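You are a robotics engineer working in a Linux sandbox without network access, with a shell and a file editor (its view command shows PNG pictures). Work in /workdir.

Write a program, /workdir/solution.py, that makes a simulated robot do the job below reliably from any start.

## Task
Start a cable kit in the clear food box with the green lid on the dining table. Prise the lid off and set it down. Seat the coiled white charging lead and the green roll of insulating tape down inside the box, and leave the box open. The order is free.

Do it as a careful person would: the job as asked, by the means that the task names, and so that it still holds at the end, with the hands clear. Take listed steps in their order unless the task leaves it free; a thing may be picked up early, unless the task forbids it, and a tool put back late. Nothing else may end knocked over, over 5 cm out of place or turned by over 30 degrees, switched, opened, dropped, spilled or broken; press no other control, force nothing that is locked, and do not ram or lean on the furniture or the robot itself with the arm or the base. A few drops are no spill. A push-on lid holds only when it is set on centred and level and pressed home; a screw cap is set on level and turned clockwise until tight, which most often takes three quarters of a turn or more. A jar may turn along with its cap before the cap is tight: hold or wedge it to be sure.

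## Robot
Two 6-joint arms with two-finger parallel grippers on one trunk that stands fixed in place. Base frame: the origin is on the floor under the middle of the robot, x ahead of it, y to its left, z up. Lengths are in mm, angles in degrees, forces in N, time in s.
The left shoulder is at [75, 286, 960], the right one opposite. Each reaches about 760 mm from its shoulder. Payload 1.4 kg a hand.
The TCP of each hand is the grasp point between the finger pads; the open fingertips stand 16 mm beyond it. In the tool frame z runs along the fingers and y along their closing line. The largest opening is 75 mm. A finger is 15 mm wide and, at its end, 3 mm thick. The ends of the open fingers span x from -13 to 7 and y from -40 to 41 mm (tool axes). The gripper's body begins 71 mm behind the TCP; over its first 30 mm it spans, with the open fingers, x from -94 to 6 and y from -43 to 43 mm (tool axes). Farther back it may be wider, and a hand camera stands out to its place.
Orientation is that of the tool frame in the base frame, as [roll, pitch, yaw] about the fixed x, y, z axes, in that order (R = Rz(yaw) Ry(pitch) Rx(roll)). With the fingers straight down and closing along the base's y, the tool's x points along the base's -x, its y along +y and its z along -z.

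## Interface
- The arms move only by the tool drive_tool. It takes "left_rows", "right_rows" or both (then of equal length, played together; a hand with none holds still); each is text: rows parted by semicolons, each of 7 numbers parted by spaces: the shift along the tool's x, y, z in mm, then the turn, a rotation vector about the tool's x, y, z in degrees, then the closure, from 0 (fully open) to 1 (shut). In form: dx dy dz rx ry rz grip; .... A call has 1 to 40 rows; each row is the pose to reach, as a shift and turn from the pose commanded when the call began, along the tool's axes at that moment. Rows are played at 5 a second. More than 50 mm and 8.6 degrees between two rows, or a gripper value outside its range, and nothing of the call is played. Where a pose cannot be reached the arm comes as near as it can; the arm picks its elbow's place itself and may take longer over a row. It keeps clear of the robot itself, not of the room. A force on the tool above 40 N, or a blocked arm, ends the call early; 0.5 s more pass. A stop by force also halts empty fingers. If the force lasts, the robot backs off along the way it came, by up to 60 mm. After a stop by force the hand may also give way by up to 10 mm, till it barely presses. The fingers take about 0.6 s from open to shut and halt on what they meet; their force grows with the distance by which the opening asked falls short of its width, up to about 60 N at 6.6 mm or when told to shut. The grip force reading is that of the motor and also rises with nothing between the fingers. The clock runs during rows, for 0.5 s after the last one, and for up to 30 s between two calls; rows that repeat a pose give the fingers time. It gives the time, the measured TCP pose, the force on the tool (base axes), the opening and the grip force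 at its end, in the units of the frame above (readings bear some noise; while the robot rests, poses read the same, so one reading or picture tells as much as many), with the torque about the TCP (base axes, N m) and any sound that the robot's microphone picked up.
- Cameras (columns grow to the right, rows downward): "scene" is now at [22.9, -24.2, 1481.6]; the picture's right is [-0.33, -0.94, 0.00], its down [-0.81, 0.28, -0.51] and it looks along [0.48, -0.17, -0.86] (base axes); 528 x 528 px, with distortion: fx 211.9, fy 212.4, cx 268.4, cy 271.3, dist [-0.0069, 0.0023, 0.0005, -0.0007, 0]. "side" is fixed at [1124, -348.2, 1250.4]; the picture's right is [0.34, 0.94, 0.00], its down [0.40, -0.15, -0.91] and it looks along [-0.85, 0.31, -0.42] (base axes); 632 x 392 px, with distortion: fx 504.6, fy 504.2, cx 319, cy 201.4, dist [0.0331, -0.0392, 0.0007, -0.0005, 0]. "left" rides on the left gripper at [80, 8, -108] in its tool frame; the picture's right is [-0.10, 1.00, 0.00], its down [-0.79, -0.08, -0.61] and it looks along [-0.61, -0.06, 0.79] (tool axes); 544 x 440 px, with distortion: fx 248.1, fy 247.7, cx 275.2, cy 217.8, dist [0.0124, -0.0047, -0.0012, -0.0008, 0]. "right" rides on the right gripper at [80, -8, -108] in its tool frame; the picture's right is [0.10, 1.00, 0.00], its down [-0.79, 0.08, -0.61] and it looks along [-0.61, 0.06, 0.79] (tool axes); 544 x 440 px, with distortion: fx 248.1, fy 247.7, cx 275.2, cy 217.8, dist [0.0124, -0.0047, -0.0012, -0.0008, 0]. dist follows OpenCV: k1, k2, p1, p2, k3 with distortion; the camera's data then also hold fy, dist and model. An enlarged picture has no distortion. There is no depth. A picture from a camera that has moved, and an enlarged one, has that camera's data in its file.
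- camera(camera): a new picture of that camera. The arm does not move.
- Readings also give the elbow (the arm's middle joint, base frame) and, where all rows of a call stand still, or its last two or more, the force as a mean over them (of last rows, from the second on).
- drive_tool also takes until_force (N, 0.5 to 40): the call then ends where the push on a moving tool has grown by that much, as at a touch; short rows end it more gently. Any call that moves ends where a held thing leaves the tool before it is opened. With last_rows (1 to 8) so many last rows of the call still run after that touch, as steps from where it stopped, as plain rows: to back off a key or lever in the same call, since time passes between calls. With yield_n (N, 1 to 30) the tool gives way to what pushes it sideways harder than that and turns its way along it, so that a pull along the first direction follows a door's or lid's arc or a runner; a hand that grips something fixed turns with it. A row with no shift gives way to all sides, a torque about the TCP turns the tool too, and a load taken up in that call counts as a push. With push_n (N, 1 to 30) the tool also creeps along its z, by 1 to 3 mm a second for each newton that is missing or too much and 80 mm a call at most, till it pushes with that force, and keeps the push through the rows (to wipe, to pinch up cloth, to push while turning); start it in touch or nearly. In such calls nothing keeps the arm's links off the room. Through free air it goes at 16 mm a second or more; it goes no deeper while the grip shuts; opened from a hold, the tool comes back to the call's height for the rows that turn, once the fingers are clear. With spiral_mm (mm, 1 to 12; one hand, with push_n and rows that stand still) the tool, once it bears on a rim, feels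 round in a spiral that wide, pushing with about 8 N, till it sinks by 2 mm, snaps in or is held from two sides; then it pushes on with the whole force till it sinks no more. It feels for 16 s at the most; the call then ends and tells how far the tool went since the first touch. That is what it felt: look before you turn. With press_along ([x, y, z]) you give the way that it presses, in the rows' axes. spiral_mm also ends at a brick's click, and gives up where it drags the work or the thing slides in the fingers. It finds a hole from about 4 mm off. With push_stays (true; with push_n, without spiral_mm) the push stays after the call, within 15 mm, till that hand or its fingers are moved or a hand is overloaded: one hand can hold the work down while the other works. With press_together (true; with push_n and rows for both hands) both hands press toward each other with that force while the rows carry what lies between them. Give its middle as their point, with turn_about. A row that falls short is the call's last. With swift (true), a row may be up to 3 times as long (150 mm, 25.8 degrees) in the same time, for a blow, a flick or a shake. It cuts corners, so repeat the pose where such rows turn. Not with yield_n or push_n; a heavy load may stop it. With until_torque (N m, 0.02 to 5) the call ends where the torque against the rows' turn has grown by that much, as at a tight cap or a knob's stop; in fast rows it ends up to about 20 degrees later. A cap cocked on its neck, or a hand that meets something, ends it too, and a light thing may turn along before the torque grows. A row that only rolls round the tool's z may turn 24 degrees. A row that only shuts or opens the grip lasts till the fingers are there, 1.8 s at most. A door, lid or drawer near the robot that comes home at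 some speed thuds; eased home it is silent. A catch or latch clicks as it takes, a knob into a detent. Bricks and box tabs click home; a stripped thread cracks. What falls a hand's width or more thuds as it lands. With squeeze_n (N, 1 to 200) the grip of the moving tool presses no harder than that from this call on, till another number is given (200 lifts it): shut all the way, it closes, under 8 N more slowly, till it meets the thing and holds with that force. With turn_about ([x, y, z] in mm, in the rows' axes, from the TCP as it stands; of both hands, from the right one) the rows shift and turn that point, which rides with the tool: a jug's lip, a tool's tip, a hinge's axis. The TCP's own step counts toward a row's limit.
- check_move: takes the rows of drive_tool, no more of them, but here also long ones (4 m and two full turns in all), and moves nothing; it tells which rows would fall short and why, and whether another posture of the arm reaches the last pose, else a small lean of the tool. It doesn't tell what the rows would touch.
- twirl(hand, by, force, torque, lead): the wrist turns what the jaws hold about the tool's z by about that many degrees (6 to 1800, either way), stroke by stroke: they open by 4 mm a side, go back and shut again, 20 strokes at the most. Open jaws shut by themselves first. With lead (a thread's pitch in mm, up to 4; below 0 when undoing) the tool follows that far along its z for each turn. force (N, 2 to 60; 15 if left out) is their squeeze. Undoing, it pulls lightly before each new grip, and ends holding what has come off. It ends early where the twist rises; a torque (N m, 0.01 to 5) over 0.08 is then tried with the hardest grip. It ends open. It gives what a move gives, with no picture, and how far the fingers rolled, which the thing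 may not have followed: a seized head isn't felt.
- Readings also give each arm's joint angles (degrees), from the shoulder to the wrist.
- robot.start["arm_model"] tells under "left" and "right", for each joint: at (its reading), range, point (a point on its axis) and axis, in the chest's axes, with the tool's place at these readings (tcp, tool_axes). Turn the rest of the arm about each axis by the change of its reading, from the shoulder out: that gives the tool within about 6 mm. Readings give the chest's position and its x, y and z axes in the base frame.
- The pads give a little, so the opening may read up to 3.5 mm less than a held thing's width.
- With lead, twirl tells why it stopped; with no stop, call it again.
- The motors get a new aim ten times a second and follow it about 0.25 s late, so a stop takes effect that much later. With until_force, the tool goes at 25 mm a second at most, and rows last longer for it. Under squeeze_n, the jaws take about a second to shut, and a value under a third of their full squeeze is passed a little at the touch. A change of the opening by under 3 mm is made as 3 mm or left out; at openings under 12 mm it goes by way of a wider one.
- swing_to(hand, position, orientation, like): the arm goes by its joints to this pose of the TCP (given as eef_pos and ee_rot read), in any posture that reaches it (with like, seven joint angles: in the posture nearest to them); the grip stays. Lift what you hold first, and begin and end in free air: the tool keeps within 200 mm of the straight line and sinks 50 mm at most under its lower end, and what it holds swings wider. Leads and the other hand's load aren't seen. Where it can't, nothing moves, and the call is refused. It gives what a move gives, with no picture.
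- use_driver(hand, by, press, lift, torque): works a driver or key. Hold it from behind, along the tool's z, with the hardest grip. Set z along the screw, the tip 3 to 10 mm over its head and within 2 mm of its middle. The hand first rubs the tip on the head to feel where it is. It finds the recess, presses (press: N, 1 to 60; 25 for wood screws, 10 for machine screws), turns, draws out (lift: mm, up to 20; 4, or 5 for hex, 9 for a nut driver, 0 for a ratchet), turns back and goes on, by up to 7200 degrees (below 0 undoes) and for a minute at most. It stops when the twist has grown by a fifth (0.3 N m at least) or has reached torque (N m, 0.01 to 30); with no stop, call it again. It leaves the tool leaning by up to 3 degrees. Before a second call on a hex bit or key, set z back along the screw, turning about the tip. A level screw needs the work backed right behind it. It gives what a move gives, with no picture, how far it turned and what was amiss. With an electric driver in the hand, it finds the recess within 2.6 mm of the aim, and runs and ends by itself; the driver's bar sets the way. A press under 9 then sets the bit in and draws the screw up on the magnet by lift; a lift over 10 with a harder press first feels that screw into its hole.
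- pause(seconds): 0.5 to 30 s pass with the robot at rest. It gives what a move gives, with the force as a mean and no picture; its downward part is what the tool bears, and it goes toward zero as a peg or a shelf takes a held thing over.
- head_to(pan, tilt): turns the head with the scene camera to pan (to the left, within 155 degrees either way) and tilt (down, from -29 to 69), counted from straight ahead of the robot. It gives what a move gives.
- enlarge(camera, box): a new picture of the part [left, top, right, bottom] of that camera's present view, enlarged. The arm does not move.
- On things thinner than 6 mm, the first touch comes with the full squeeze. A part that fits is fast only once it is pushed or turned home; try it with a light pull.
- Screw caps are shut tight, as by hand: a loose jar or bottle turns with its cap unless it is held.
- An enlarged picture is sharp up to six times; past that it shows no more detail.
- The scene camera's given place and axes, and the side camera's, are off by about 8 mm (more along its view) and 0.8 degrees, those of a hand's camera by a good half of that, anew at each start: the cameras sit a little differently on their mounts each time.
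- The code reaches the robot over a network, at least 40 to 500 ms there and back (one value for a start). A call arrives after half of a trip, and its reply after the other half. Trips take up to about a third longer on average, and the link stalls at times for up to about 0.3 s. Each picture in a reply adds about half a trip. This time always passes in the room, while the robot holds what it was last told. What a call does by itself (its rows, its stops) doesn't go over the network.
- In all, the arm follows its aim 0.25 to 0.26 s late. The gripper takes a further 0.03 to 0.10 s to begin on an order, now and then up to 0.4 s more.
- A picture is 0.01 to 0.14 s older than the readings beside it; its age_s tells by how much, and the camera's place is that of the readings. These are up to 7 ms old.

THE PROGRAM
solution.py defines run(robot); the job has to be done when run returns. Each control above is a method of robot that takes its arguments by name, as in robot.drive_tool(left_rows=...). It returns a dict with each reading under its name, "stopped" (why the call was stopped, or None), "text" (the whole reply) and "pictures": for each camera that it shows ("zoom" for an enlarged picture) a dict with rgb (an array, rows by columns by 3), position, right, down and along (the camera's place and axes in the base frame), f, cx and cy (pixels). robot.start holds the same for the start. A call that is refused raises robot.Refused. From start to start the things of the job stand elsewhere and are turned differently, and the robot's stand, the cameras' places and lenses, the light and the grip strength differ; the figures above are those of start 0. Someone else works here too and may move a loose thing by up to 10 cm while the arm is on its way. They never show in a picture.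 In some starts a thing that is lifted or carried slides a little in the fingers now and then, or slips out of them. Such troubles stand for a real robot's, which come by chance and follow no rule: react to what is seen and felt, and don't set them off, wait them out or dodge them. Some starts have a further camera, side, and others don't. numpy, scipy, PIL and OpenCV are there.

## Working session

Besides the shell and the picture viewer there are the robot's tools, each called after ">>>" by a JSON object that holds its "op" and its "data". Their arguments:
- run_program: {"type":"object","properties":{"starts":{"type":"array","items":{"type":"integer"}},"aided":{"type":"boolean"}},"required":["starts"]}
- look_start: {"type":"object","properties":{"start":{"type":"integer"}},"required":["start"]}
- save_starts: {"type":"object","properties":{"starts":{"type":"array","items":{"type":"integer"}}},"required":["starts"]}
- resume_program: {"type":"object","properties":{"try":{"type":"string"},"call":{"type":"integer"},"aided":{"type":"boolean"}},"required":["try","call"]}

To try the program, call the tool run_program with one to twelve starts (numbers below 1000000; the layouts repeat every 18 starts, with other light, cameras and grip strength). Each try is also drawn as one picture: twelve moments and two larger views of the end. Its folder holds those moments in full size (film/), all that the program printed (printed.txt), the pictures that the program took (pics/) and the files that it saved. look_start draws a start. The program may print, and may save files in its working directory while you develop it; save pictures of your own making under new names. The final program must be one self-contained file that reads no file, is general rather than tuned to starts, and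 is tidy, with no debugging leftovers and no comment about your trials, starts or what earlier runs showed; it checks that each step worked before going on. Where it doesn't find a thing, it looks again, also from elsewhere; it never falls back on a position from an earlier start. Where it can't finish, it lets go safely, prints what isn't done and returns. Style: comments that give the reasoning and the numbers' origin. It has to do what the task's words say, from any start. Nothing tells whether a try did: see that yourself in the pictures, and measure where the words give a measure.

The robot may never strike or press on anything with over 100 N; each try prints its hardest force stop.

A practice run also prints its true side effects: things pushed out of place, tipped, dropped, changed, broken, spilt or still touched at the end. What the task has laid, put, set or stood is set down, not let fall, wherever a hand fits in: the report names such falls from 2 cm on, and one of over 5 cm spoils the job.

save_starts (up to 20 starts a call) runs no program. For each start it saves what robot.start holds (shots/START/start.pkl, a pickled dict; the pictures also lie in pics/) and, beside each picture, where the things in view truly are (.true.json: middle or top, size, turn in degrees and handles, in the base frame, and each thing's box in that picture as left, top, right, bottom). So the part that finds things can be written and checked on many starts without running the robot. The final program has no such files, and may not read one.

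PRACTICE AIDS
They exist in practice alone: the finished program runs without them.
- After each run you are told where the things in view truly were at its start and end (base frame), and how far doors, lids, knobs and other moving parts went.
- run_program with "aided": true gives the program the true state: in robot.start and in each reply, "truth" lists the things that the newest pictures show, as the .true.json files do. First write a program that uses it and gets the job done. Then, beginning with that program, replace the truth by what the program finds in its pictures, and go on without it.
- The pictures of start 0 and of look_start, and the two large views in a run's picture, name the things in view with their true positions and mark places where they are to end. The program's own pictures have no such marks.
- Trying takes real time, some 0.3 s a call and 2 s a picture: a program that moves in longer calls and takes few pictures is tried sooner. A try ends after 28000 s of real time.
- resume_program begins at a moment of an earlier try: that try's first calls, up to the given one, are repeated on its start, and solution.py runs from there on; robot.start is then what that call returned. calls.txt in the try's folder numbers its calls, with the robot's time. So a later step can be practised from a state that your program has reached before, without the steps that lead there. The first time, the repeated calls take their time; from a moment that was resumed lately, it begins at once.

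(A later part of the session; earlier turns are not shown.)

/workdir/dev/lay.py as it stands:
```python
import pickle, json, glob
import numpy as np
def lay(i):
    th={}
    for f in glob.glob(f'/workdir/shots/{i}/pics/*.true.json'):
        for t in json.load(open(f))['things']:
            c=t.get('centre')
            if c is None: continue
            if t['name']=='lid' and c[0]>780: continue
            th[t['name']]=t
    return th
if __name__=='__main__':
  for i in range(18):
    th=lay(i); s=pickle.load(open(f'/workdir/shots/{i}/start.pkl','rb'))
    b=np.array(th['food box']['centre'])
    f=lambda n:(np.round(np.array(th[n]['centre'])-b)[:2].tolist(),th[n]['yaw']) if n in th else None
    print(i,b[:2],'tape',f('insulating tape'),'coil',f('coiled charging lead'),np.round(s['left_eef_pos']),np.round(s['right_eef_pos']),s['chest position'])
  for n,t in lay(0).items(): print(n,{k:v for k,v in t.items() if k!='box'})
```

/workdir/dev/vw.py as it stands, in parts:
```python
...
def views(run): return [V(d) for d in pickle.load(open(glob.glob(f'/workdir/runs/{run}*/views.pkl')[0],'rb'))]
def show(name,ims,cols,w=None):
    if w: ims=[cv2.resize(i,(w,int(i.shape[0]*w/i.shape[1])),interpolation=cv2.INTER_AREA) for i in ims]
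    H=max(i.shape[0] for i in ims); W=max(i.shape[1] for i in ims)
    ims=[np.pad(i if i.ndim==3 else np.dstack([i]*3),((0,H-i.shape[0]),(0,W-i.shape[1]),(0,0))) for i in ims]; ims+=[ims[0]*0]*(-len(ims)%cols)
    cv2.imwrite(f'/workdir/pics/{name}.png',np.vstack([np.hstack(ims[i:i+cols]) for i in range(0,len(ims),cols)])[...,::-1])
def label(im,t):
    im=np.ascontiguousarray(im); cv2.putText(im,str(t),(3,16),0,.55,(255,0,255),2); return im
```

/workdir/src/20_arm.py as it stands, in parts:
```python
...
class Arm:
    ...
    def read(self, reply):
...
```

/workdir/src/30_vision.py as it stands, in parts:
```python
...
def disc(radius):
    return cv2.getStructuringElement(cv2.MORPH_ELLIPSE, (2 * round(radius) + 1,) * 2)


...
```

```bash
cd /workdir/dev; cat vw.py r11.py r15.py r14.py off.py; python3 lay.py; ls ../runs | tail -30; ls ../runs/052_start5
```

```text
exec(open('/workdir/dev/off.py').read())
class V(View):
    def __init__(s,d):
        s.__dict__.update(d=d,rgb=cv2.imdecode(d['rgb'],1),matrix=d['matrix'],distortion=d['dist'],focal=d['matrix'][0,0],arm=d['side'],n=d['n'],truth=d['truth'],tag=d['tag'],table=d['table'],box=d['box'])
    @property
    def pose(s): return s.d['pose']
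def views(run): return [V(d) for d in pickle.load(open(glob.glob(f'/workdir/runs/{run}*/views.pkl')[0],'rb'))]
def show(name,ims,cols,w=None):
    if w: ims=[cv2.resize(i,(w,int(i.shape[0]*w/i.shape[1])),interpolation=cv2.INTER_AREA) for i in ims]
    H=max(i.shape[0] for i in ims); W=max(i.shape[1] for i in ims)
    ims=[np.pad(i if i.ndim==3 else np.dstack([i]*3),((0,H-i.shape[0]),(0,W-i.shape[1]),(0,0))) for i in ims]; ims+=[ims[0]*0]*(-len(ims)%cols)
    cv2.imwrite(f'/workdir/pics/{name}.png',np.vstack([np.hstack(ims[i:i+cols]) for i in range(0,len(ims),cols)])[...,::-1])
def label(im,t):
    im=np.ascontiguousarray(im); cv2.putText(im,str(t),(3,16),0,.55,(255,0,255),2); return im
exec(open('/workdir/dev/vw.py').read())
import time
NM={TAPE:'insulating tape',COIL:'coiled charging lead',BOX:'food box'}
def tp(v,k):
    t=v.truth[NM[k]]; return lying(*t['centre'][:2],760+k.height,t['yaw']+90*(k is COIL))
def draw(v,k,pose,im=None,col=(255,0,0)):
    im=v.rgb.copy() if im is None else im
    cv2.polylines(im,[(cv2.convexHull(v.pixels(placed(pose,k.shape)).astype(np.float32))*16).astype(np.int32)],True,col,1,cv2.LINE_AA,4); return im
def crop(v,im,pose,r=90):
    u,w=np.clip(v.pixels(pose[0]-8*UP).astype(int),0,500); im=np.pad(im,((r,r+100),(r,r+100),(0,0))); return im[w:w+2*r,u:u+2*r]
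if __name__=='__main__':
  ims=[]
  for s in range(18,30):
    vs=views(f'048_start{s}'); o=[]
    for k in (TAPE,COIL):
        t0=time.time(); f=spot(vs[0],k,np.array([560,0,760+k.height]),480); t=tp(vs[0],k)
        o.append(' '.join(f'{c:.3f}@{length(p[0]-t[0]):.0f}' for c,p in f[:3])+' %.1fs'%(time.time()-t0))
    print(s,' | '.join(o))
    o=[]
    for v,k in zip(vs[1:],[TAPE,COIL]*3):
        t=tp(v,k); f=spot(v,k,t[0]+[10,-10,0],50)
        if not f: o.append('none'); continue
        p,sh=fit_edges(v,k,f[0][1],[8,8,10 if v.arm else 1,3 if v.arm else .5,3 if v.arm else .5,15])
        o.append(f'{f[0][0]:.2f} {length(p[0]-f[0][1][0]):.0f} {sh:.2f}'+(f' y{wrapped(yaw_of(p)-yaw_of(t),180):.0f}' if k is COIL else ''))
        ims.append(label(crop(v,draw(v,k,p),p),s))
    print('    ',' | '.join(o))
  show('t',ims,12)
exec(open('/workdir/dev/r11.py').read().split("if __name__")[0])
# r15.py RUN first last cols : views with fits drawn
K={k.name:k for k in (COIL,TAPE,BOX,LID_KIND)}
fits=pickle.load(open(glob.glob(f'/workdir/runs/{sys.argv[1]}*/scenes.pkl')[0],'rb'))[1]
ims=[]
sel=set()
for a in sys.argv[3:]:
    r=[int(x) for x in a.split('-')]; sel|=set(range(r[0],r[-1]+1))
for v in views(sys.argv[1]):
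    if v.n in sel and (v.box is not None or v.arm):
        im=v.rgb.copy()
        for n,k,g,p,s in fits:
            if n==v.n: im=draw(v,K[k],p,im,(255,0,0) if s>.55 else (0,0,255))
        ims.append(label(im,f'{v.n} {v.tag}'))
show('t',ims,int(sys.argv[2]),480)
exec(open('/workdir/dev/off.py').read())
import time
from lay import lay
for n in map(int,sys.argv[1:]):
    b=body_of(n); L=lay(n); c=L['food box']['centre']
    s=Scene(b,lying(c[0],c[1],833,0)); s.covered=False; s.whole=View(b,start(n)['pictures']['scene'],None); s.bare=lambda p:p[:,0].min()>s.nearest
    s.poses={BOX:lying(c[0],c[1],829,0),COIL:lying(*L['coiled charging lead']['centre'][:2],782,L['coiled charging lead']['yaw']+84),TAPE:lying(*L['insulating tape']['centre'][:2],779,0)}
    def slide(scene,kind,goal,arm,h,p): print('   slide',kind.name,(goal-scene.poses[kind][0])[:2],arm.side,h,p); scene.poses[kind]=goal,scene.poses[kind][1]
    def pack(scene,kind,way,h,p): print('   pack',kind.name,'%.1f'%way[0],way[1].side,(way[2]-scene.poses[BOX][0])[:2],way[3:],'pick',round(h),p); scene.poses[kind]=lying(*way[2],way[3])
    tries=collections.Counter(); print(n,c)
    for i in range(6):
        k=next((k for k in ITEMS if not s.holds(k)),None)
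        if not k: break
        t=time.time()
        try: work_on_item(s,k,tries)
        except Trouble as e: print('  ',e); break
        if time.time()-t>8: print('   %.0fs'%(time.time()-t))
import glob,pickle,sys,json
for f in sorted(glob.glob('/workdir/src/[1-8]*.py')): exec(compile(open(f).read(),f,'exec'))
np.set_printoptions(precision=1,suppress=True,linewidth=170)
def start(n): return pickle.load(open(f'/workdir/shots/{n}/start.pkl','rb'))
def body_of(n):
    class R: pass
    R.start=start(n); return Body(R)
0 [530. -50.] tape ([0.0, 157.0], -125.0) coil ([-6.0, -269.0], -144.0) [ 264.   66. 1021.] [ 296. -161. 1024.] [-0.0, -0.1, 960.1]
1 [530.   0.] tape ([33.0, 191.0], -39.0) coil ([59.0, -289.0], 52.0) [ 253.  101. 1021.] [ 303. -142. 1021.] [-0.0, 0.1, 960.0]
2 [480. -50.] tape ([88.0, 214.0], 135.0) coil ([114.0, -241.0], 135.0) [ 265.   66. 1022.] [ 303. -141. 1020.] [-0.1, 0.1, 960.1]
3 [530. -50.] tape ([49.0, 126.0], 140.0) coil ([-59.0, -231.0], -86.0) [ 266.   65. 1021.] [ 295. -156. 1020.] [-0.1, -0.0, 960.0]
4 [530.  50.] tape ([-30.0, 202.0], -52.0) coil ([117.0, -281.0], -40.0) [ 287.  173. 1020.] [ 259.  -88. 1021.] [0.0, -0.3, 960.1]
5 [530.  50.] tape ([-25.0, 149.0], 36.0) coil ([-18.0, -132.0], 33.0) [ 301.  141. 1021.] [ 258.  -87. 1021.] [-0.1, 0.1, 960.0]
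6 [530.  50.] tape ([-48.0, 137.0], -99.0) coil ([4.0, -151.0], 180.0) [ 287.  172. 1021.] [ 260.  -81. 1021.] [-0.2, -0.1, 960.0]
7 [480.  50.] tape ([21.0, 241.0], 7.0) coil ([60.0, -181.0], 87.0) [ 273.  192. 1020.] [ 263.  -70. 1020.] [-0.0, 0.1, 959.9]
8 [480. -50.] tape ([12.0, 189.0], -121.0) coil ([111.0, -157.0], -133.0) [ 258.   90. 1021.] [ 284. -176. 1021.] [-0.1, 0.1, 960.0]
9 [480.  50.] tape ([-62.0, 296.0], -42.0) coil ([134.0, -207.0], -96.0) [ 298.  151. 1021.] [ 262.  -75. 1021.] [-0.1, -0.1, 959.9]
10 [530.   0.] tape ([-76.0, 127.0], -132.0) coil ([-51.0, -248.0], -130.0) [ 257.   93. 1021.] [ 254. -102. 1020.] [-0.0, 0.1, 959.9]
11 [480.   0.] tape ([-95.0, 220.0], 174.0) coil ([-31.0, -195.0], 92.0) [ 247.  111. 1022.] [ 255.  -98. 1020.] [0.2, -0.1, 959.8]
12 [530. -50.] tape ([92.0, 156.0], 129.0) coil ([-85.0, -182.0], -52.0) [ 254.  102. 1020.] [ 288. -168. 1020.] [-0.1, 0.2, 959.8]
13 [530. -50.] tape ([35.0, 221.0], -175.0) coil ([76.0, -129.0], -2.0) [ 251.  111. 1020.] [ 299. -148. 1020.] [-0.0, 0.1, 960.0]
14 [480.  50.] tape ([-88.0, 150.0], 81.0) coil ([65.0, -156.0], 52.0) [ 282.  180. 1020.] [ 264.  -67. 1021.] [-0.2, 0.0, 960.1]
15 [580. -50.] tape ([51.0, 142.0], 151.0) coil ([90.0, -206.0], -110.0) [ 260.   78. 1021.] [ 249. -109. 1021.] [0.0, 0.1, 960.1]
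16 [580. -50.] tape ([89.0, 172.0], 103.0) coil ([11.0, -311.0], 162.0) [ 267.   61. 1021.] [ 276. -188. 1020.] [0.1, 0.0, 959.9]
17 [530.   0.] tape ([-7.0, 185.0], -114.0) coil ([169.0, -151.0], 129.0) [ 303.  138. 1021.] [ 253.  -99. 1020.] [-0.0, -0.0, 960.1]
food box {'name': 'food box', 'centre': [530.0, -50.0, 795.0], 'size': [176.0, 130.0, 69.0], 'yaw': 0.0, 'tilt': 0, 'foot_top_z': [760.0, 829.0]}
coiled charging lead {'name': 'coiled charging lead', 'centre': [524.0, -319.0, 771.0], 'size': [68.0, 65.0, 22.0], 'yaw': -144.0, 'tilt': 0, 'foot_top_z': [760.0, 782.0]}
insulating tape {'name': 'insulating tape', 'centre': [530.0, 107.0, 769.0], 'size': [62.0, 62.0, 19.0], 'yaw': -125.0, 'tilt': 0, 'foot_top_z': [760.0, 779.0]}
lid {'name': 'lid', 'centre': [530.0, -50.0, 828.0], 'size': [187.0, 138.0, 10.0], 'yaw': 0.0, 'tilt': 0, 'foot_top_z': [823.0, 833.0]}
040_start1
041_start1
042_start1
042_start10
042_start11
042_start15
043_start0
043_start2
044_start0
045_start0
046_start0
047_start0
048_start18
048_start19
048_start20
048_start21
048_start22
048_start23
048_start24
048_start25
048_start26
048_start27
048_start28
048_start29
049_start0
050_start0
051_start0
052_start0
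052_start5
053_start0
calls.txt
film
film.png
pics
printed.txt
scenes.pkl
solution.py
state.pkl
views.pkl
```

```bash
cd /workdir/dev; cat > s1.py <<'E'
exec(open('/workdir/dev/r11.py').read().split("if __name__")[0])
for r in ('052_start0','052_start5'):
    print(r,[(v.n,v.tag[:6],v.arm or 'H',round(v.focal)) for v in views(r) if v.n>100])
E
python3 s1.py; cat ../runs/052_start5/printed.txt | cut -c1-220; cat ../runs/052_start0/printed.txt | cut -c1-220
```

```text
052_start0 [(101, 'close_', 'right', 248), (104, 'close_', 'right', 248), (111, 'held_i', 'right', 248), (114, 'held_i', 'right', 248), (115, 'confir', 'H', 1270), (126, 'survey', 'H', 212), (127, 'find_l', 'H', 1268), (128, 'search', 'H', 866), (129, 'search', 'H', 1215), (130, 'search', 'H', 1270), (132, 'confir', 'H', 1270), (144, 'survey', 'H', 212), (145, 'find_l', 'H', 1268), (146, 'search', 'H', 868), (147, 'search', 'H', 1242), (148, 'search', 'H', 1270), (151, 'close_', 'left', 248), (155, 'close_', 'left', 248), (158, 'survey', 'H', 212), (159, 'find_l', 'H', 1268), (160, 'search', 'H', 866), (161, 'search', 'H', 1242), (162, 'search', 'H', 1270), (165, 'close_', 'left', 248), (169, 'close_', 'left', 248), (173, 'close_', 'left', 248), (179, 'held_i', 'left', 248), (182, 'held_i', 'left', 248), (183, 'confir', 'H', 1270), (203, 'survey', 'H', 212), (204, 'find_l', 'H', 1268), (205, 'search', 'H', 866), (206, 'search', 'H', 1242), (207, 'search', 'H', 1268), (210, 'close_', 'left', 248), (212, 'close_', 'left', 248), (216, 'close_', 'left', 248), (223, 'survey', 'H', 212), (224, 'find_l', 'H', 1268), (225, 'search', 'H', 853), (226, 'search', 'H', 1215), (227, 'search', 'H', 1268), (230, 'close_', 'left', 248), (234, 'close_', 'left', 248), (238, 'close_', 'left', 248), (245, 'held_i', 'left', 248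), (248, 'held_i', 'left', 248), (249, 'confir', 'H', 1270), (264, 'survey', 'H', 212), (265, 'find_l', 'H', 1268), (266, 'search', 'H', 853), (267, 'search', 'H', 1215), (268, 'search', 'H', 1271)]
052_start5 [(106, 'survey', 'H', 254), (107, 'find_l', 'H', 1523), (108, 'search', 'H', 864), (109, 'search', 'H', 1184), (110, 'search', 'H', 1442), (113, 'close_', 'right', 248), (117, 'close_', 'right', 248), (121, 'close_', 'right', 248), (128, 'held_i', 'right', 248), (131, 'held_i', 'right', 248), (132, 'confir', 'H', 1313), (147, 'survey', 'H', 254), (148, 'find_l', 'H', 1523), (149, 'search', 'H', 858), (150, 'search', 'H', 1186), (151, 'search', 'H', 1520), (152, 'search', 'H', 1522), (153, 'search', 'H', 1522), (154, 'search', 'H', 1522), (156, 'search', 'left', 248), (159, 'search', 'right', 248), (162, 'search', 'left', 248), (165, 'search', 'right', 248), (168, 'survey', 'H', 254), (169, 'find_l', 'H', 1523), (170, 'search', 'H', 864), (171, 'search', 'H', 1186), (172, 'search', 'H', 1520), (173, 'search', 'H', 1522), (174, 'search', 'H', 1522), (175, 'search', 'H', 1522), (177, 'search', 'left', 248), (179, 'search', 'H', 1442), (181, 'confir', 'H', 1326), (193, 'survey', 'H', 254), (194, 'find_l', 'H', 1523), (195, 'search', 'H', 864), (196, 'search', 'H', 1221), (197, 'search', 'H', 1520), (198, 'search', 'H', 1522), (199, 'search', 'H', 1522), (200, 'search', 'H', 1522), (202, 'search', 'left', 248), (205, 'search', 'right', 248), (208, 'search', 'left', 248), (211, 'search', 'right', 248), (213, 'search', 'H', 1442), (216, 'close_', 'left', 248), (220, 'close_', 'left', 248), (224, 'close_', 'left', 248), (230, 'held_i', 'left', 248), (233, 'held_i', 'left', 248), (234, 'confir', 'H', 1367), (254, 'survey', 'H', 254), (255, 'find_l', 'H', 1523), (256, 'search',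 'H', 887), (257, 'search', 'H', 1252), (258, 'search', 'H', 1520), (259, 'search', 'H', 1522), (260, 'search', 'H', 1522), (261, 'search', 'H', 1520), (263, 'search', 'left', 248), (266, 'search', 'right', 248), (269, 'search', 'left', 248), (272, 'search', 'right', 248), (274, 'search', 'H', 1442), (277, 'close_', 'left', 248), (281, 'close_', 'left', 248), (285, 'close_', 'left', 248), (292, 'held_i', 'left', 248), (295, 'held_i', 'left', 248), (296, 'confir', 'H', 1353), (316, 'survey', 'H', 254), (317, 'find_l', 'H', 1523), (318, 'search', 'H', 887), (319, 'search', 'H', 1264), (320, 'search', 'H', 1520), (321, 'search', 'H', 1522), (322, 'search', 'H', 1522), (323, 'search', 'H', 1523), (325, 'search', 'left', 248), (328, 'search', 'right', 248), (331, 'search', 'left', 248), (333, 'search', 'H', 1442), (335, 'confir', 'H', 1353), (347, 'survey', 'H', 254), (348, 'find_l', 'H', 1523), (349, 'search', 'H', 887), (350, 'search', 'H', 1264), (351, 'search', 'H', 1520), (352, 'search', 'H', 1522), (353, 'search', 'H', 1523), (354, 'search', 'H', 1522), (356, 'search', 'left', 248), (358, 'search', 'H', 1442), (361, 'close_', 'left', 248), (364, 'close_', 'left', 248), (368, 'close_', 'left', 248), (374, 'held_i', 'left', 248), (377, 'held_i', 'left', 248), (378, 'confir', 'H', 1367), (393, 'survey', 'H', 254), (394, 'find_l', 'H', 1523), (395, 'search', 'H', 893), (396, 'search', 'H', 1264), (397, 'search', 'H', 1520), (398, 'search', 'H', 1522), (399, 'search', 'H', 1522), (400, 'search', 'H', 1523), (402, 'search', 'left', 248), (405, 'search', 'right', 248), (408, 'search', 'left', 248), (410, 'search', 'H', 1385)]
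box [530, 50, 795] y0 t0 | lid [530, 50, 828] y0 t0 | coil [512, -82, 771] y33 t0 | tape [505, 199, 769] y36 t0
adjust 9 [527.9  43.  835.1] -0.4 worst 1.14 [-1.5 -0.4  0.1  1.5 -4.5  1.2] [-0.6 -0.1  0.2  3.8  1.6  1. ] [0.3 4.  3.  0.1 0.6 0.1] [-6.6  2.6  6. ] [-8.9  0.2  3.8] 0.6s
[28] SEEN lid [528  43 835] -0 box [528  43 831] -0 lead [509 -88 784] -68 tape [504 193 781] -0
>> [28] slide  tape [539. 193. 781.] left -15 68
Looking again: the tape is not where it was seen.
[41] SEEN lid [528  43 835] -0 box [528  43 831] -0 lead [509 -88 784] -68 tape [576 194 781] 0
>> [41] prise  ([528.  43. 835.] ) left (51 19)
[67] l [475.1 107.9 818.6] F[-5 18  2] g17 ; r [508.2 -34.7 819. ] F[  0 -17   1] g66  pop box [534, 45, 797] y4 t2 | lid [533, 45, 832] y3 t4
<< [70] prise 1 
[76] SEEN lid [531  40 835] 2 box [531  40 831] 2 lead [509 -88 784] -68 tape [576 194 781] 0
>> [76] take_lid_off 
pinch left 90 [731.4 139.7 831.1] -60 [-3.2 -3.1 76.5] [   2.6  126.1 -126.1]
held [ 5.2 -8.8 76.4] [   4.8 -130.   122.5] 8.6
held [ 5.4 -6.8 76.6] [   4.6 -128.3  123.3] 8.6
<< [104] take_lid_off  
[110] SEEN lid [725 137 771] 32 box [526  37 831] 2 lead [509 -88 784] -68 tape [576 194 781] 0
>> [110] pack  lead (9 right [517.  36. 788.] 90 52 0) 112 52
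   fit 113 lead 0.64 [-1.1 -3.7 -0.6]
   fit 131 lead 0.66 [-2.9  2.  -0.4]
<< [144] pack  
   fit 150 lead 0.39 [ 0.7 -0.4  0. ]
   fit 151 lead 0.46 [-1.6 -0.7  0. ]
   fit 152 lead 0.27 [4.9 5.8 0. ]
   fit 153 lead 0.39 [-1.8  1.1  0. ]
   fit 154 lead 0.40 [ 2.1 -4.1  0. ]
   fit 156 lead 0.54 [ 1.6 -4.6 -4.6]
   fit 156 lead 0.36 [-0.3  3.7  5.8]
   fit 159 lead 0.33 [  2.7 -14.4   1.5]
   fit 162 lead 0.46 [-10.3   1.7   1.1]
   fit 162 lead 0.42 [ 1.6 -1.1 -1.2]
   fit 165 lead 0.25 [  0.4 -10.1   3.1]
   fit 165 lead 0.23 [ 1.1 -2.9  0.2]
Looking again: the lead is nowhere to be seen.
   fit 171 lead 0.39 [ 0.7 -0.4  0. ]
   fit 172 lead 0.47 [-1.5 -0.7  0. ]
   fit 173 lead 0.33 [7.2 8.5 0. ]
   fit 174 lead 0.41 [-0.5 -0.7  0. ]
   fit 175 lead 0.36 [ 1.  -5.2  0. ]
   fit 177 lead 0.57 [ 0.2 -3.9 -5.4]
[179] SEEN lid [725 137 771] 32 box [526  35 831] 2 lead [529  15 779] 70 tape [576 194 781] 0
>> [179] slide  lead [568.  26. 779.] left -45 68
<< [190] slide  
   fit 196 lead 0.38 [-0.4  0.4  0. ]
   fit 197 lead 0.47 [-1.5 -0.7  0. ]
   fit 198 lead 0.28 [5.6 4.4 0. ]
   fit 199 lead 0.36 [ 1.1 -4.7  0. ]
   fit 200 lead 0.49 [0.3 0.1 0. ]
   fit 202 lead 0.55 [-2.2  5.7 -3.9]
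   fit 208 lead 0.52 [ 1.6 -3.5 -3.8]
   fit 208 lead 0.23 [5.1 5.1 5.9]
   fit 211 lead 0.69 [-0.2 -4.7  1.5]
[213] SEEN lid [724 137 771] 31 box [567  29 831] 2 lead [597  53 786] -79 tape [576 194 781] 0
>> [213] pack  tape (11 left [531.  13. 785.] -15 68 -22) -15 68
Looking again: the tape does not go down to the box's floor.
   fit 257 lead 0.39 [-1.3 -0.9  0. ]
   fit 258 lead 0.46 [-1.4 -0.9  0. ]
   fit 259 lead 0.27 [5. 4. 0.]
   fit 260 lead 0.38 [ 1. -5.  0.]
   fit 261 lead 0.45 [-1.5  0.4  0. ]
   fit 261 lead 0.40 [ 4.9 -1.   0. ]
   fit 263 lead 0.54 [ 1.5 -6.8 -4.8]
   fit 263 lead 0.35 [-2.6  9.7  4. ]
   fit 269 lead 0.53 [ 1.3 -3.8 -2.9]
   fit 269 lead 0.50 [-14.1  -4.3   0.5]
   fit 272 lead 0.26 [-2.   0.5  4. ]
   fit 272 lead 0.63 [-5.8 -5.2  1. ]
[274] SEEN lid [724 136 771] 31 box [567  29 831] 2 lead [610  62 785] -65 tape [573 193 781] 0
>> [274] pack  tape (13 left [537.  16. 785.] -30 68 -22) -30 68
Looking again: the tape does not go down to the box's floor.
   fit 319 lead 0.41 [-1.5 -1.   0. ]
   fit 319 lead 0.42 [1.7 3.2 0. ]
   fit 320 lead 0.45 [-1.5 -0.8  0. ]
   fit 321 lead 0.28 [5.3 7.1 0. ]
   fit 322 lead 0.36 [ 0.8 -5.2  0. ]
   fit 323 lead 0.36 [4.  1.1 0. ]
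   fit 325 lead 0.34 [-3.1  9.6  4.1]
   fit 325 lead 0.53 [-0.   5.1 -1.6]
   fit 331 lead 0.63 [ 0.2 -0.3 -2.6]
[333] SEEN lid [724 136 771] 31 box [567  28 831] 2 lead [580  17 781] -89 tape [572 192 781] 0
>> [333] slide  lead [611.  38. 781.] left -45 60
<< [344] slide  
   fit 351 lead 0.47 [-1.7 -0.7  0. ]
   fit 352 lead 0.31 [6.7 8.5 0. ]
   fit 354 lead 0.36 [ 0.8 -4.4  0. ]
   fit 356 lead 0.42 [4.5 5.2 1.3]
   fit 356 lead 0.59 [-2.5  1.3 -4.7]
[358] SEEN lid [727 137 771] 32 box [582  21 831] 1 lead [620  17 779] 86 tape [572 192 781] 0
>> [358] pack  tape (11 left [546.  35. 785.] 0 68 22) 0 68
<< [390] pack  
   fit 396 lead 0.49 [0.3 0.5 0. ]
   fit 396 lead 0.38 [-0.5 -0.7 -0. ]
   fit 397 lead 0.46 [-1.4 -0.9  0. ]
   fit 398 lead 0.23 [3.5 6.6 0. ]
   fit 399 lead 0.35 [ 0.8 -4.7  0. ]
   fit 400 lead 0.38 [4.  1.3 0. ]
   fit 402 lead 0.46 [-1.9  6.1 -0.4]
   fit 402 lead 0.38 [ 1.9 -1.1  2.2]
   fit 405 lead 0.47 [-0.5 -4.9 -1.2]
   fit 408 lead 0.52 [-11.2  -2.4  -0.2]
   fit 408 lead 0.56 [-0.4  4.4 -2.6]
[410] SEEN lid [727 137 771] 32 box [582  21 831] 1 lead [620  21 781] -89 tape [545  34 785] 1
The lid is off, and the lead and the tape lie in the open box.
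box [530, -50, 795] y0 t0 | lid [530, -50, 828] y0 t0 | coil [524, -319, 771] y-144 t0 | tape [530, 107, 769] y-125 t0
adjust 9 [538.7 -45.4 832.8] 0.5 worst 0.99 [-0.7 -0.4  0.4 -0.   1.1  4.7] [-0.2  0.2 -0.2 -0.5  0.1  6.9] [ 1.3 -3.7 -1.6  0.8  0.1  0.3] [-4.6 -0.1  5.8] [ 4.   3.2 -7.7] 0.7s
[28] SEEN lid [539 -45 833] 0 box [539 -45 829] 0 lead [ 537 -314  782] -62 tape [538 111 779] 0
>> [28] prise  ([539. -45. 833.] ) left (51 19)
[50] l [482.9  24.1 818.9] F[-2 14  1] g18 ; r [ 520.  -123.3  815.2] F[  5 -14   0] g66  pop box [531, -52, 795] y3 t0 | lid [531, -51, 831] y3 t1
<< [53] prise 1 
[59] SEEN lid [537 -47 833] 3 box [537 -47 829] 3 lead [ 537 -314  782] -62 tape [538 111 779] -0
>> [59] take_lid_off 
pinch left 90 [717.4  73.3 828.8] -60 [-3.9 -3.1 76.4] [   3.2  125.8 -125.8]
held [-1.3 -6.7 76.5] [   1.9  128.6 -124.8] 8.5
held [-0.4 -7.6 76.9] [   1.8  130.2 -124. ] 8.5
<< [88] take_lid_off  
[94] SEEN lid [719  68 769] 30 box [534 -50 829] 4 lead [ 537 -314  782] -62 tape [538 111 779] 0
>> [94] pack  lead (12 right [552. -49. 786.] 75 68 0) -62 68
   fit 114 lead 0.66 [5.5 8.2 1.1]
<< [123] pack  
   fit 129 lead 0.63 [-0.9  0.1 -0. ]
   fit 129 lead 0.68 [-1.9 -0.5 -0. ]
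[130] SEEN lid [719  67 769] 30 box [537 -50 829] 3 lead [566 -43 786] 64 tape [538 111 779] 0
>> [130] slide  lead [579. -60. 786.] right 30 68
<< [141] slide  
   fit 147 lead 0.65 [-1.7 -0.6 -0.1]
[148] SEEN lid [719  67 769] 30 box [537 -51 829] 3 lead [580 -53 786] 62 tape [538 111 779] 0
>> [148] pack  tape (12 left [501. -40. 783.] 0 68 22) -15 68
Looking again: the tape is not where it was seen.
   fit 161 lead 0.68 [-2.   0.7 -0.1]
   fit 161 lead 0.68 [-1.6 -0.3 -0.1]
[162] SEEN lid [719  68 769] 30 box [537 -51 829] 3 lead [580 -53 786] 62 tape [582 172 779] -0
>> [162] pack  tape (12 left [500. -40. 783.] 0 68 22) 0 68
Looking again: the tape does not go down to the box's floor.
   fit 206 lead 0.53 [-1.1  0.3 -0. ]
   fit 206 lead 0.68 [-1.9 -2.7 -0.1]
[207] SEEN lid [719  68 769] 30 box [511 -36 829] -2 lead [553 -42 786] 60 tape [582 170 779] -0
>> [207] pack  tape (13 left [475. -23. 783.] -15 76 22) -15 76
Looking again: a finger came down on the tape.
   fit 226 lead 0.54 [-1.1  1.5 -0. ]
   fit 226 lead 0.68 [-1.6  1.2 -0. ]
   fit 226 lead 0.64 [-1.8 -2.5 -0.1]
[227] SEEN lid [724  61 769] 30 box [511 -36 829] -2 lead [554 -41 786] 59 tape [652 154 779] 1
>> [227] pack  tape (13 left [475. -22. 783.] 0 68 22) 0 60
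<< [261] pack  
   fit 267 lead 0.57 [-1.5  2.   0. ]
   fit 267 lead 0.54 [-1.2  3.5  0. ]
   fit 268 tape 0.66 [-1.  -0.6 -0. ]
   fit 268 tape 0.66 [-1.2 -0.4 -0. ]
[268] SEEN lid [724  62 769] 30 box [511 -36 829] -2 lead [493 -59 782] -73 tape [478 -23 783] -1
The lid is off, and the lead and the tape lie in the open box.
```

```bash
cd /workdir/dev; cat > s1.py <<'E'
exec(open('/workdir/dev/r11.py').read().split("if __name__")[0])
sel={'052_start0':[129,147,206,267],'052_start5':[150,196,257,396]}
ims=[]
for r,ns in sel.items():
    for v in views(r):
        if v.n in ns: ims.append(label(v.rgb.copy(),v.n))
show('t',ims,4,480)
E
python3 s1.py
```

```text
(no output)
```

View /workdir/pics/t.png

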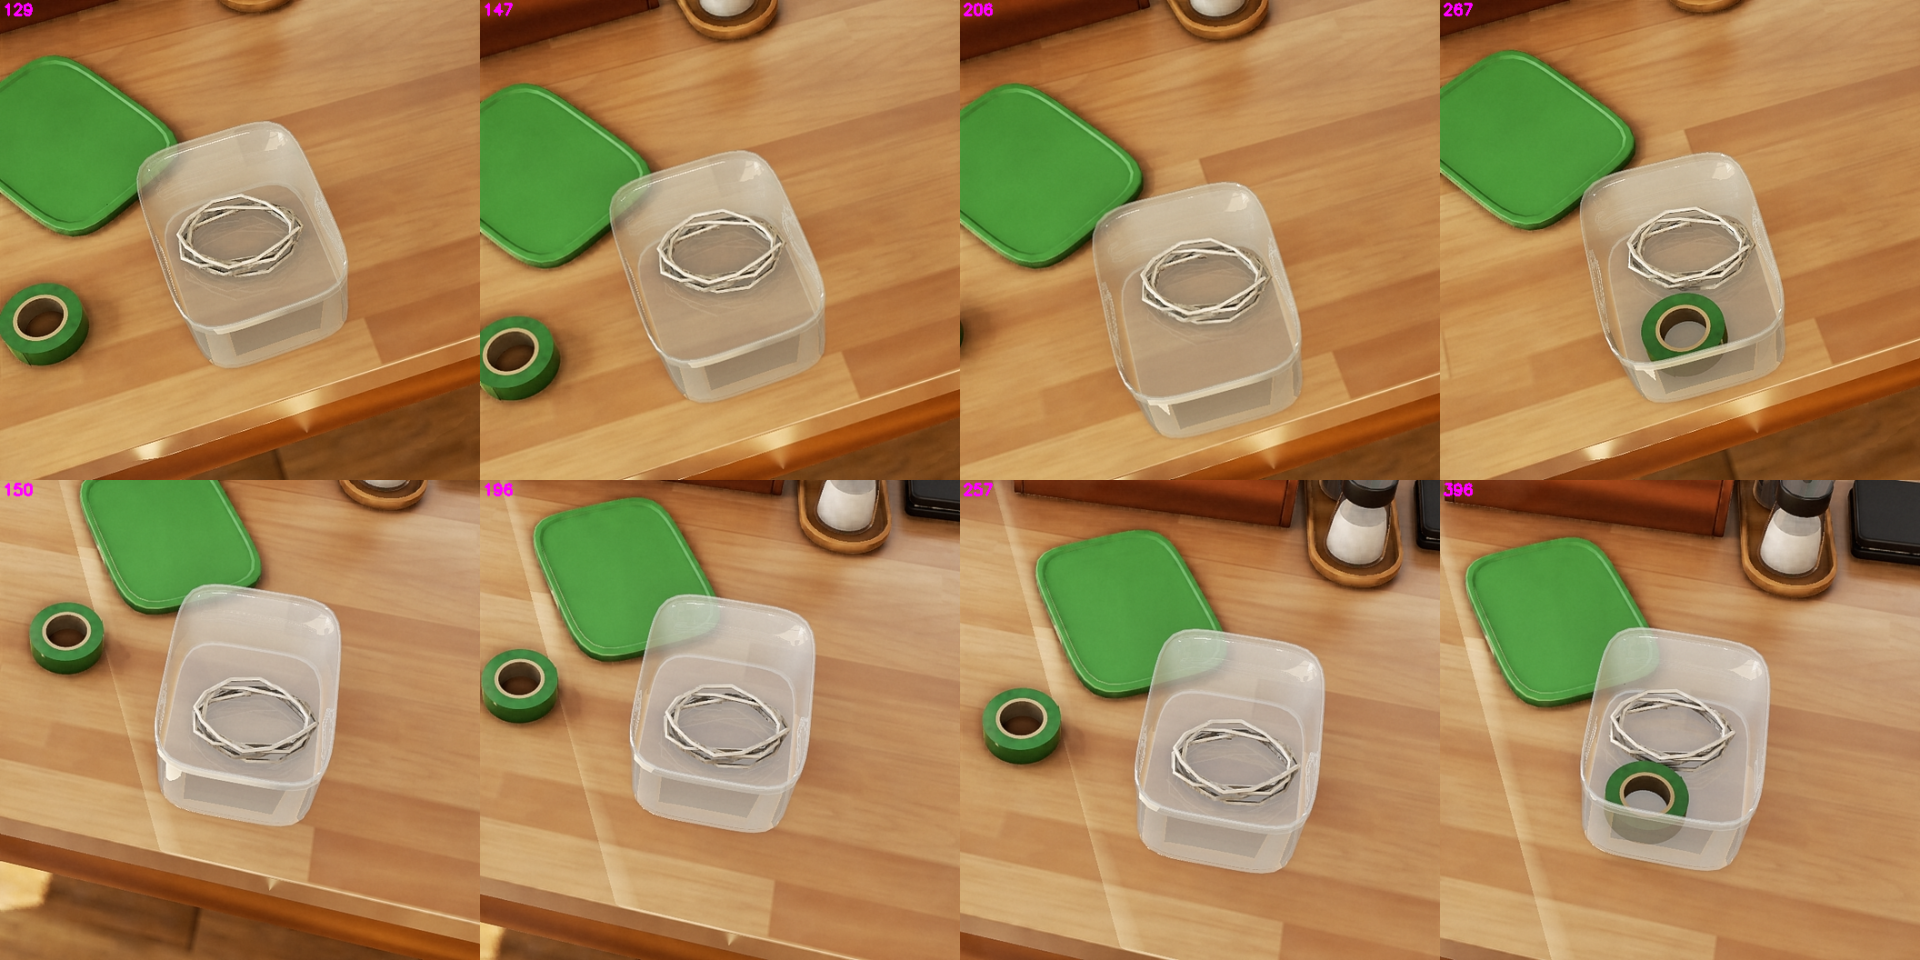

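```bash
cd /workdir/dev; cat > s1.py <<'E'
exec(open('/workdir/dev/r11.py').read().split("if __name__")[0])
def strands(rgb,scale):
    g=cv2.GaussianBlur(rgb.min(2).astype(np.float32),(0,0),0.5)
    k=disc(max(2,5*scale))
    hi,lo=(cv2.morphologyEx(g,op,k) for op in (cv2.MORPH_CLOSE,cv2.MORPH_OPEN))
    return (hi-lo)/(hi+100)
sel={'052_start0':[129,267,104,111,114,126],'052_start5':[150,396,113,128,131,156]}
ims=[]
for r,ns in sel.items():
    a=[];b=[]
    for v in views(r):
        if v.n in ns:
            sc=v.focal/(880 if not v.arm else 330 if v.n==156 else 150)
            a.append(label(v.rgb.copy(),v.n)); b.append((np.clip(strands(v.rgb,sc)*700,0,255)).astype(np.uint8))
    ims+=a+b
show('t',ims,6,330)
E
python3 s1.py
```

```text
(no output)
```

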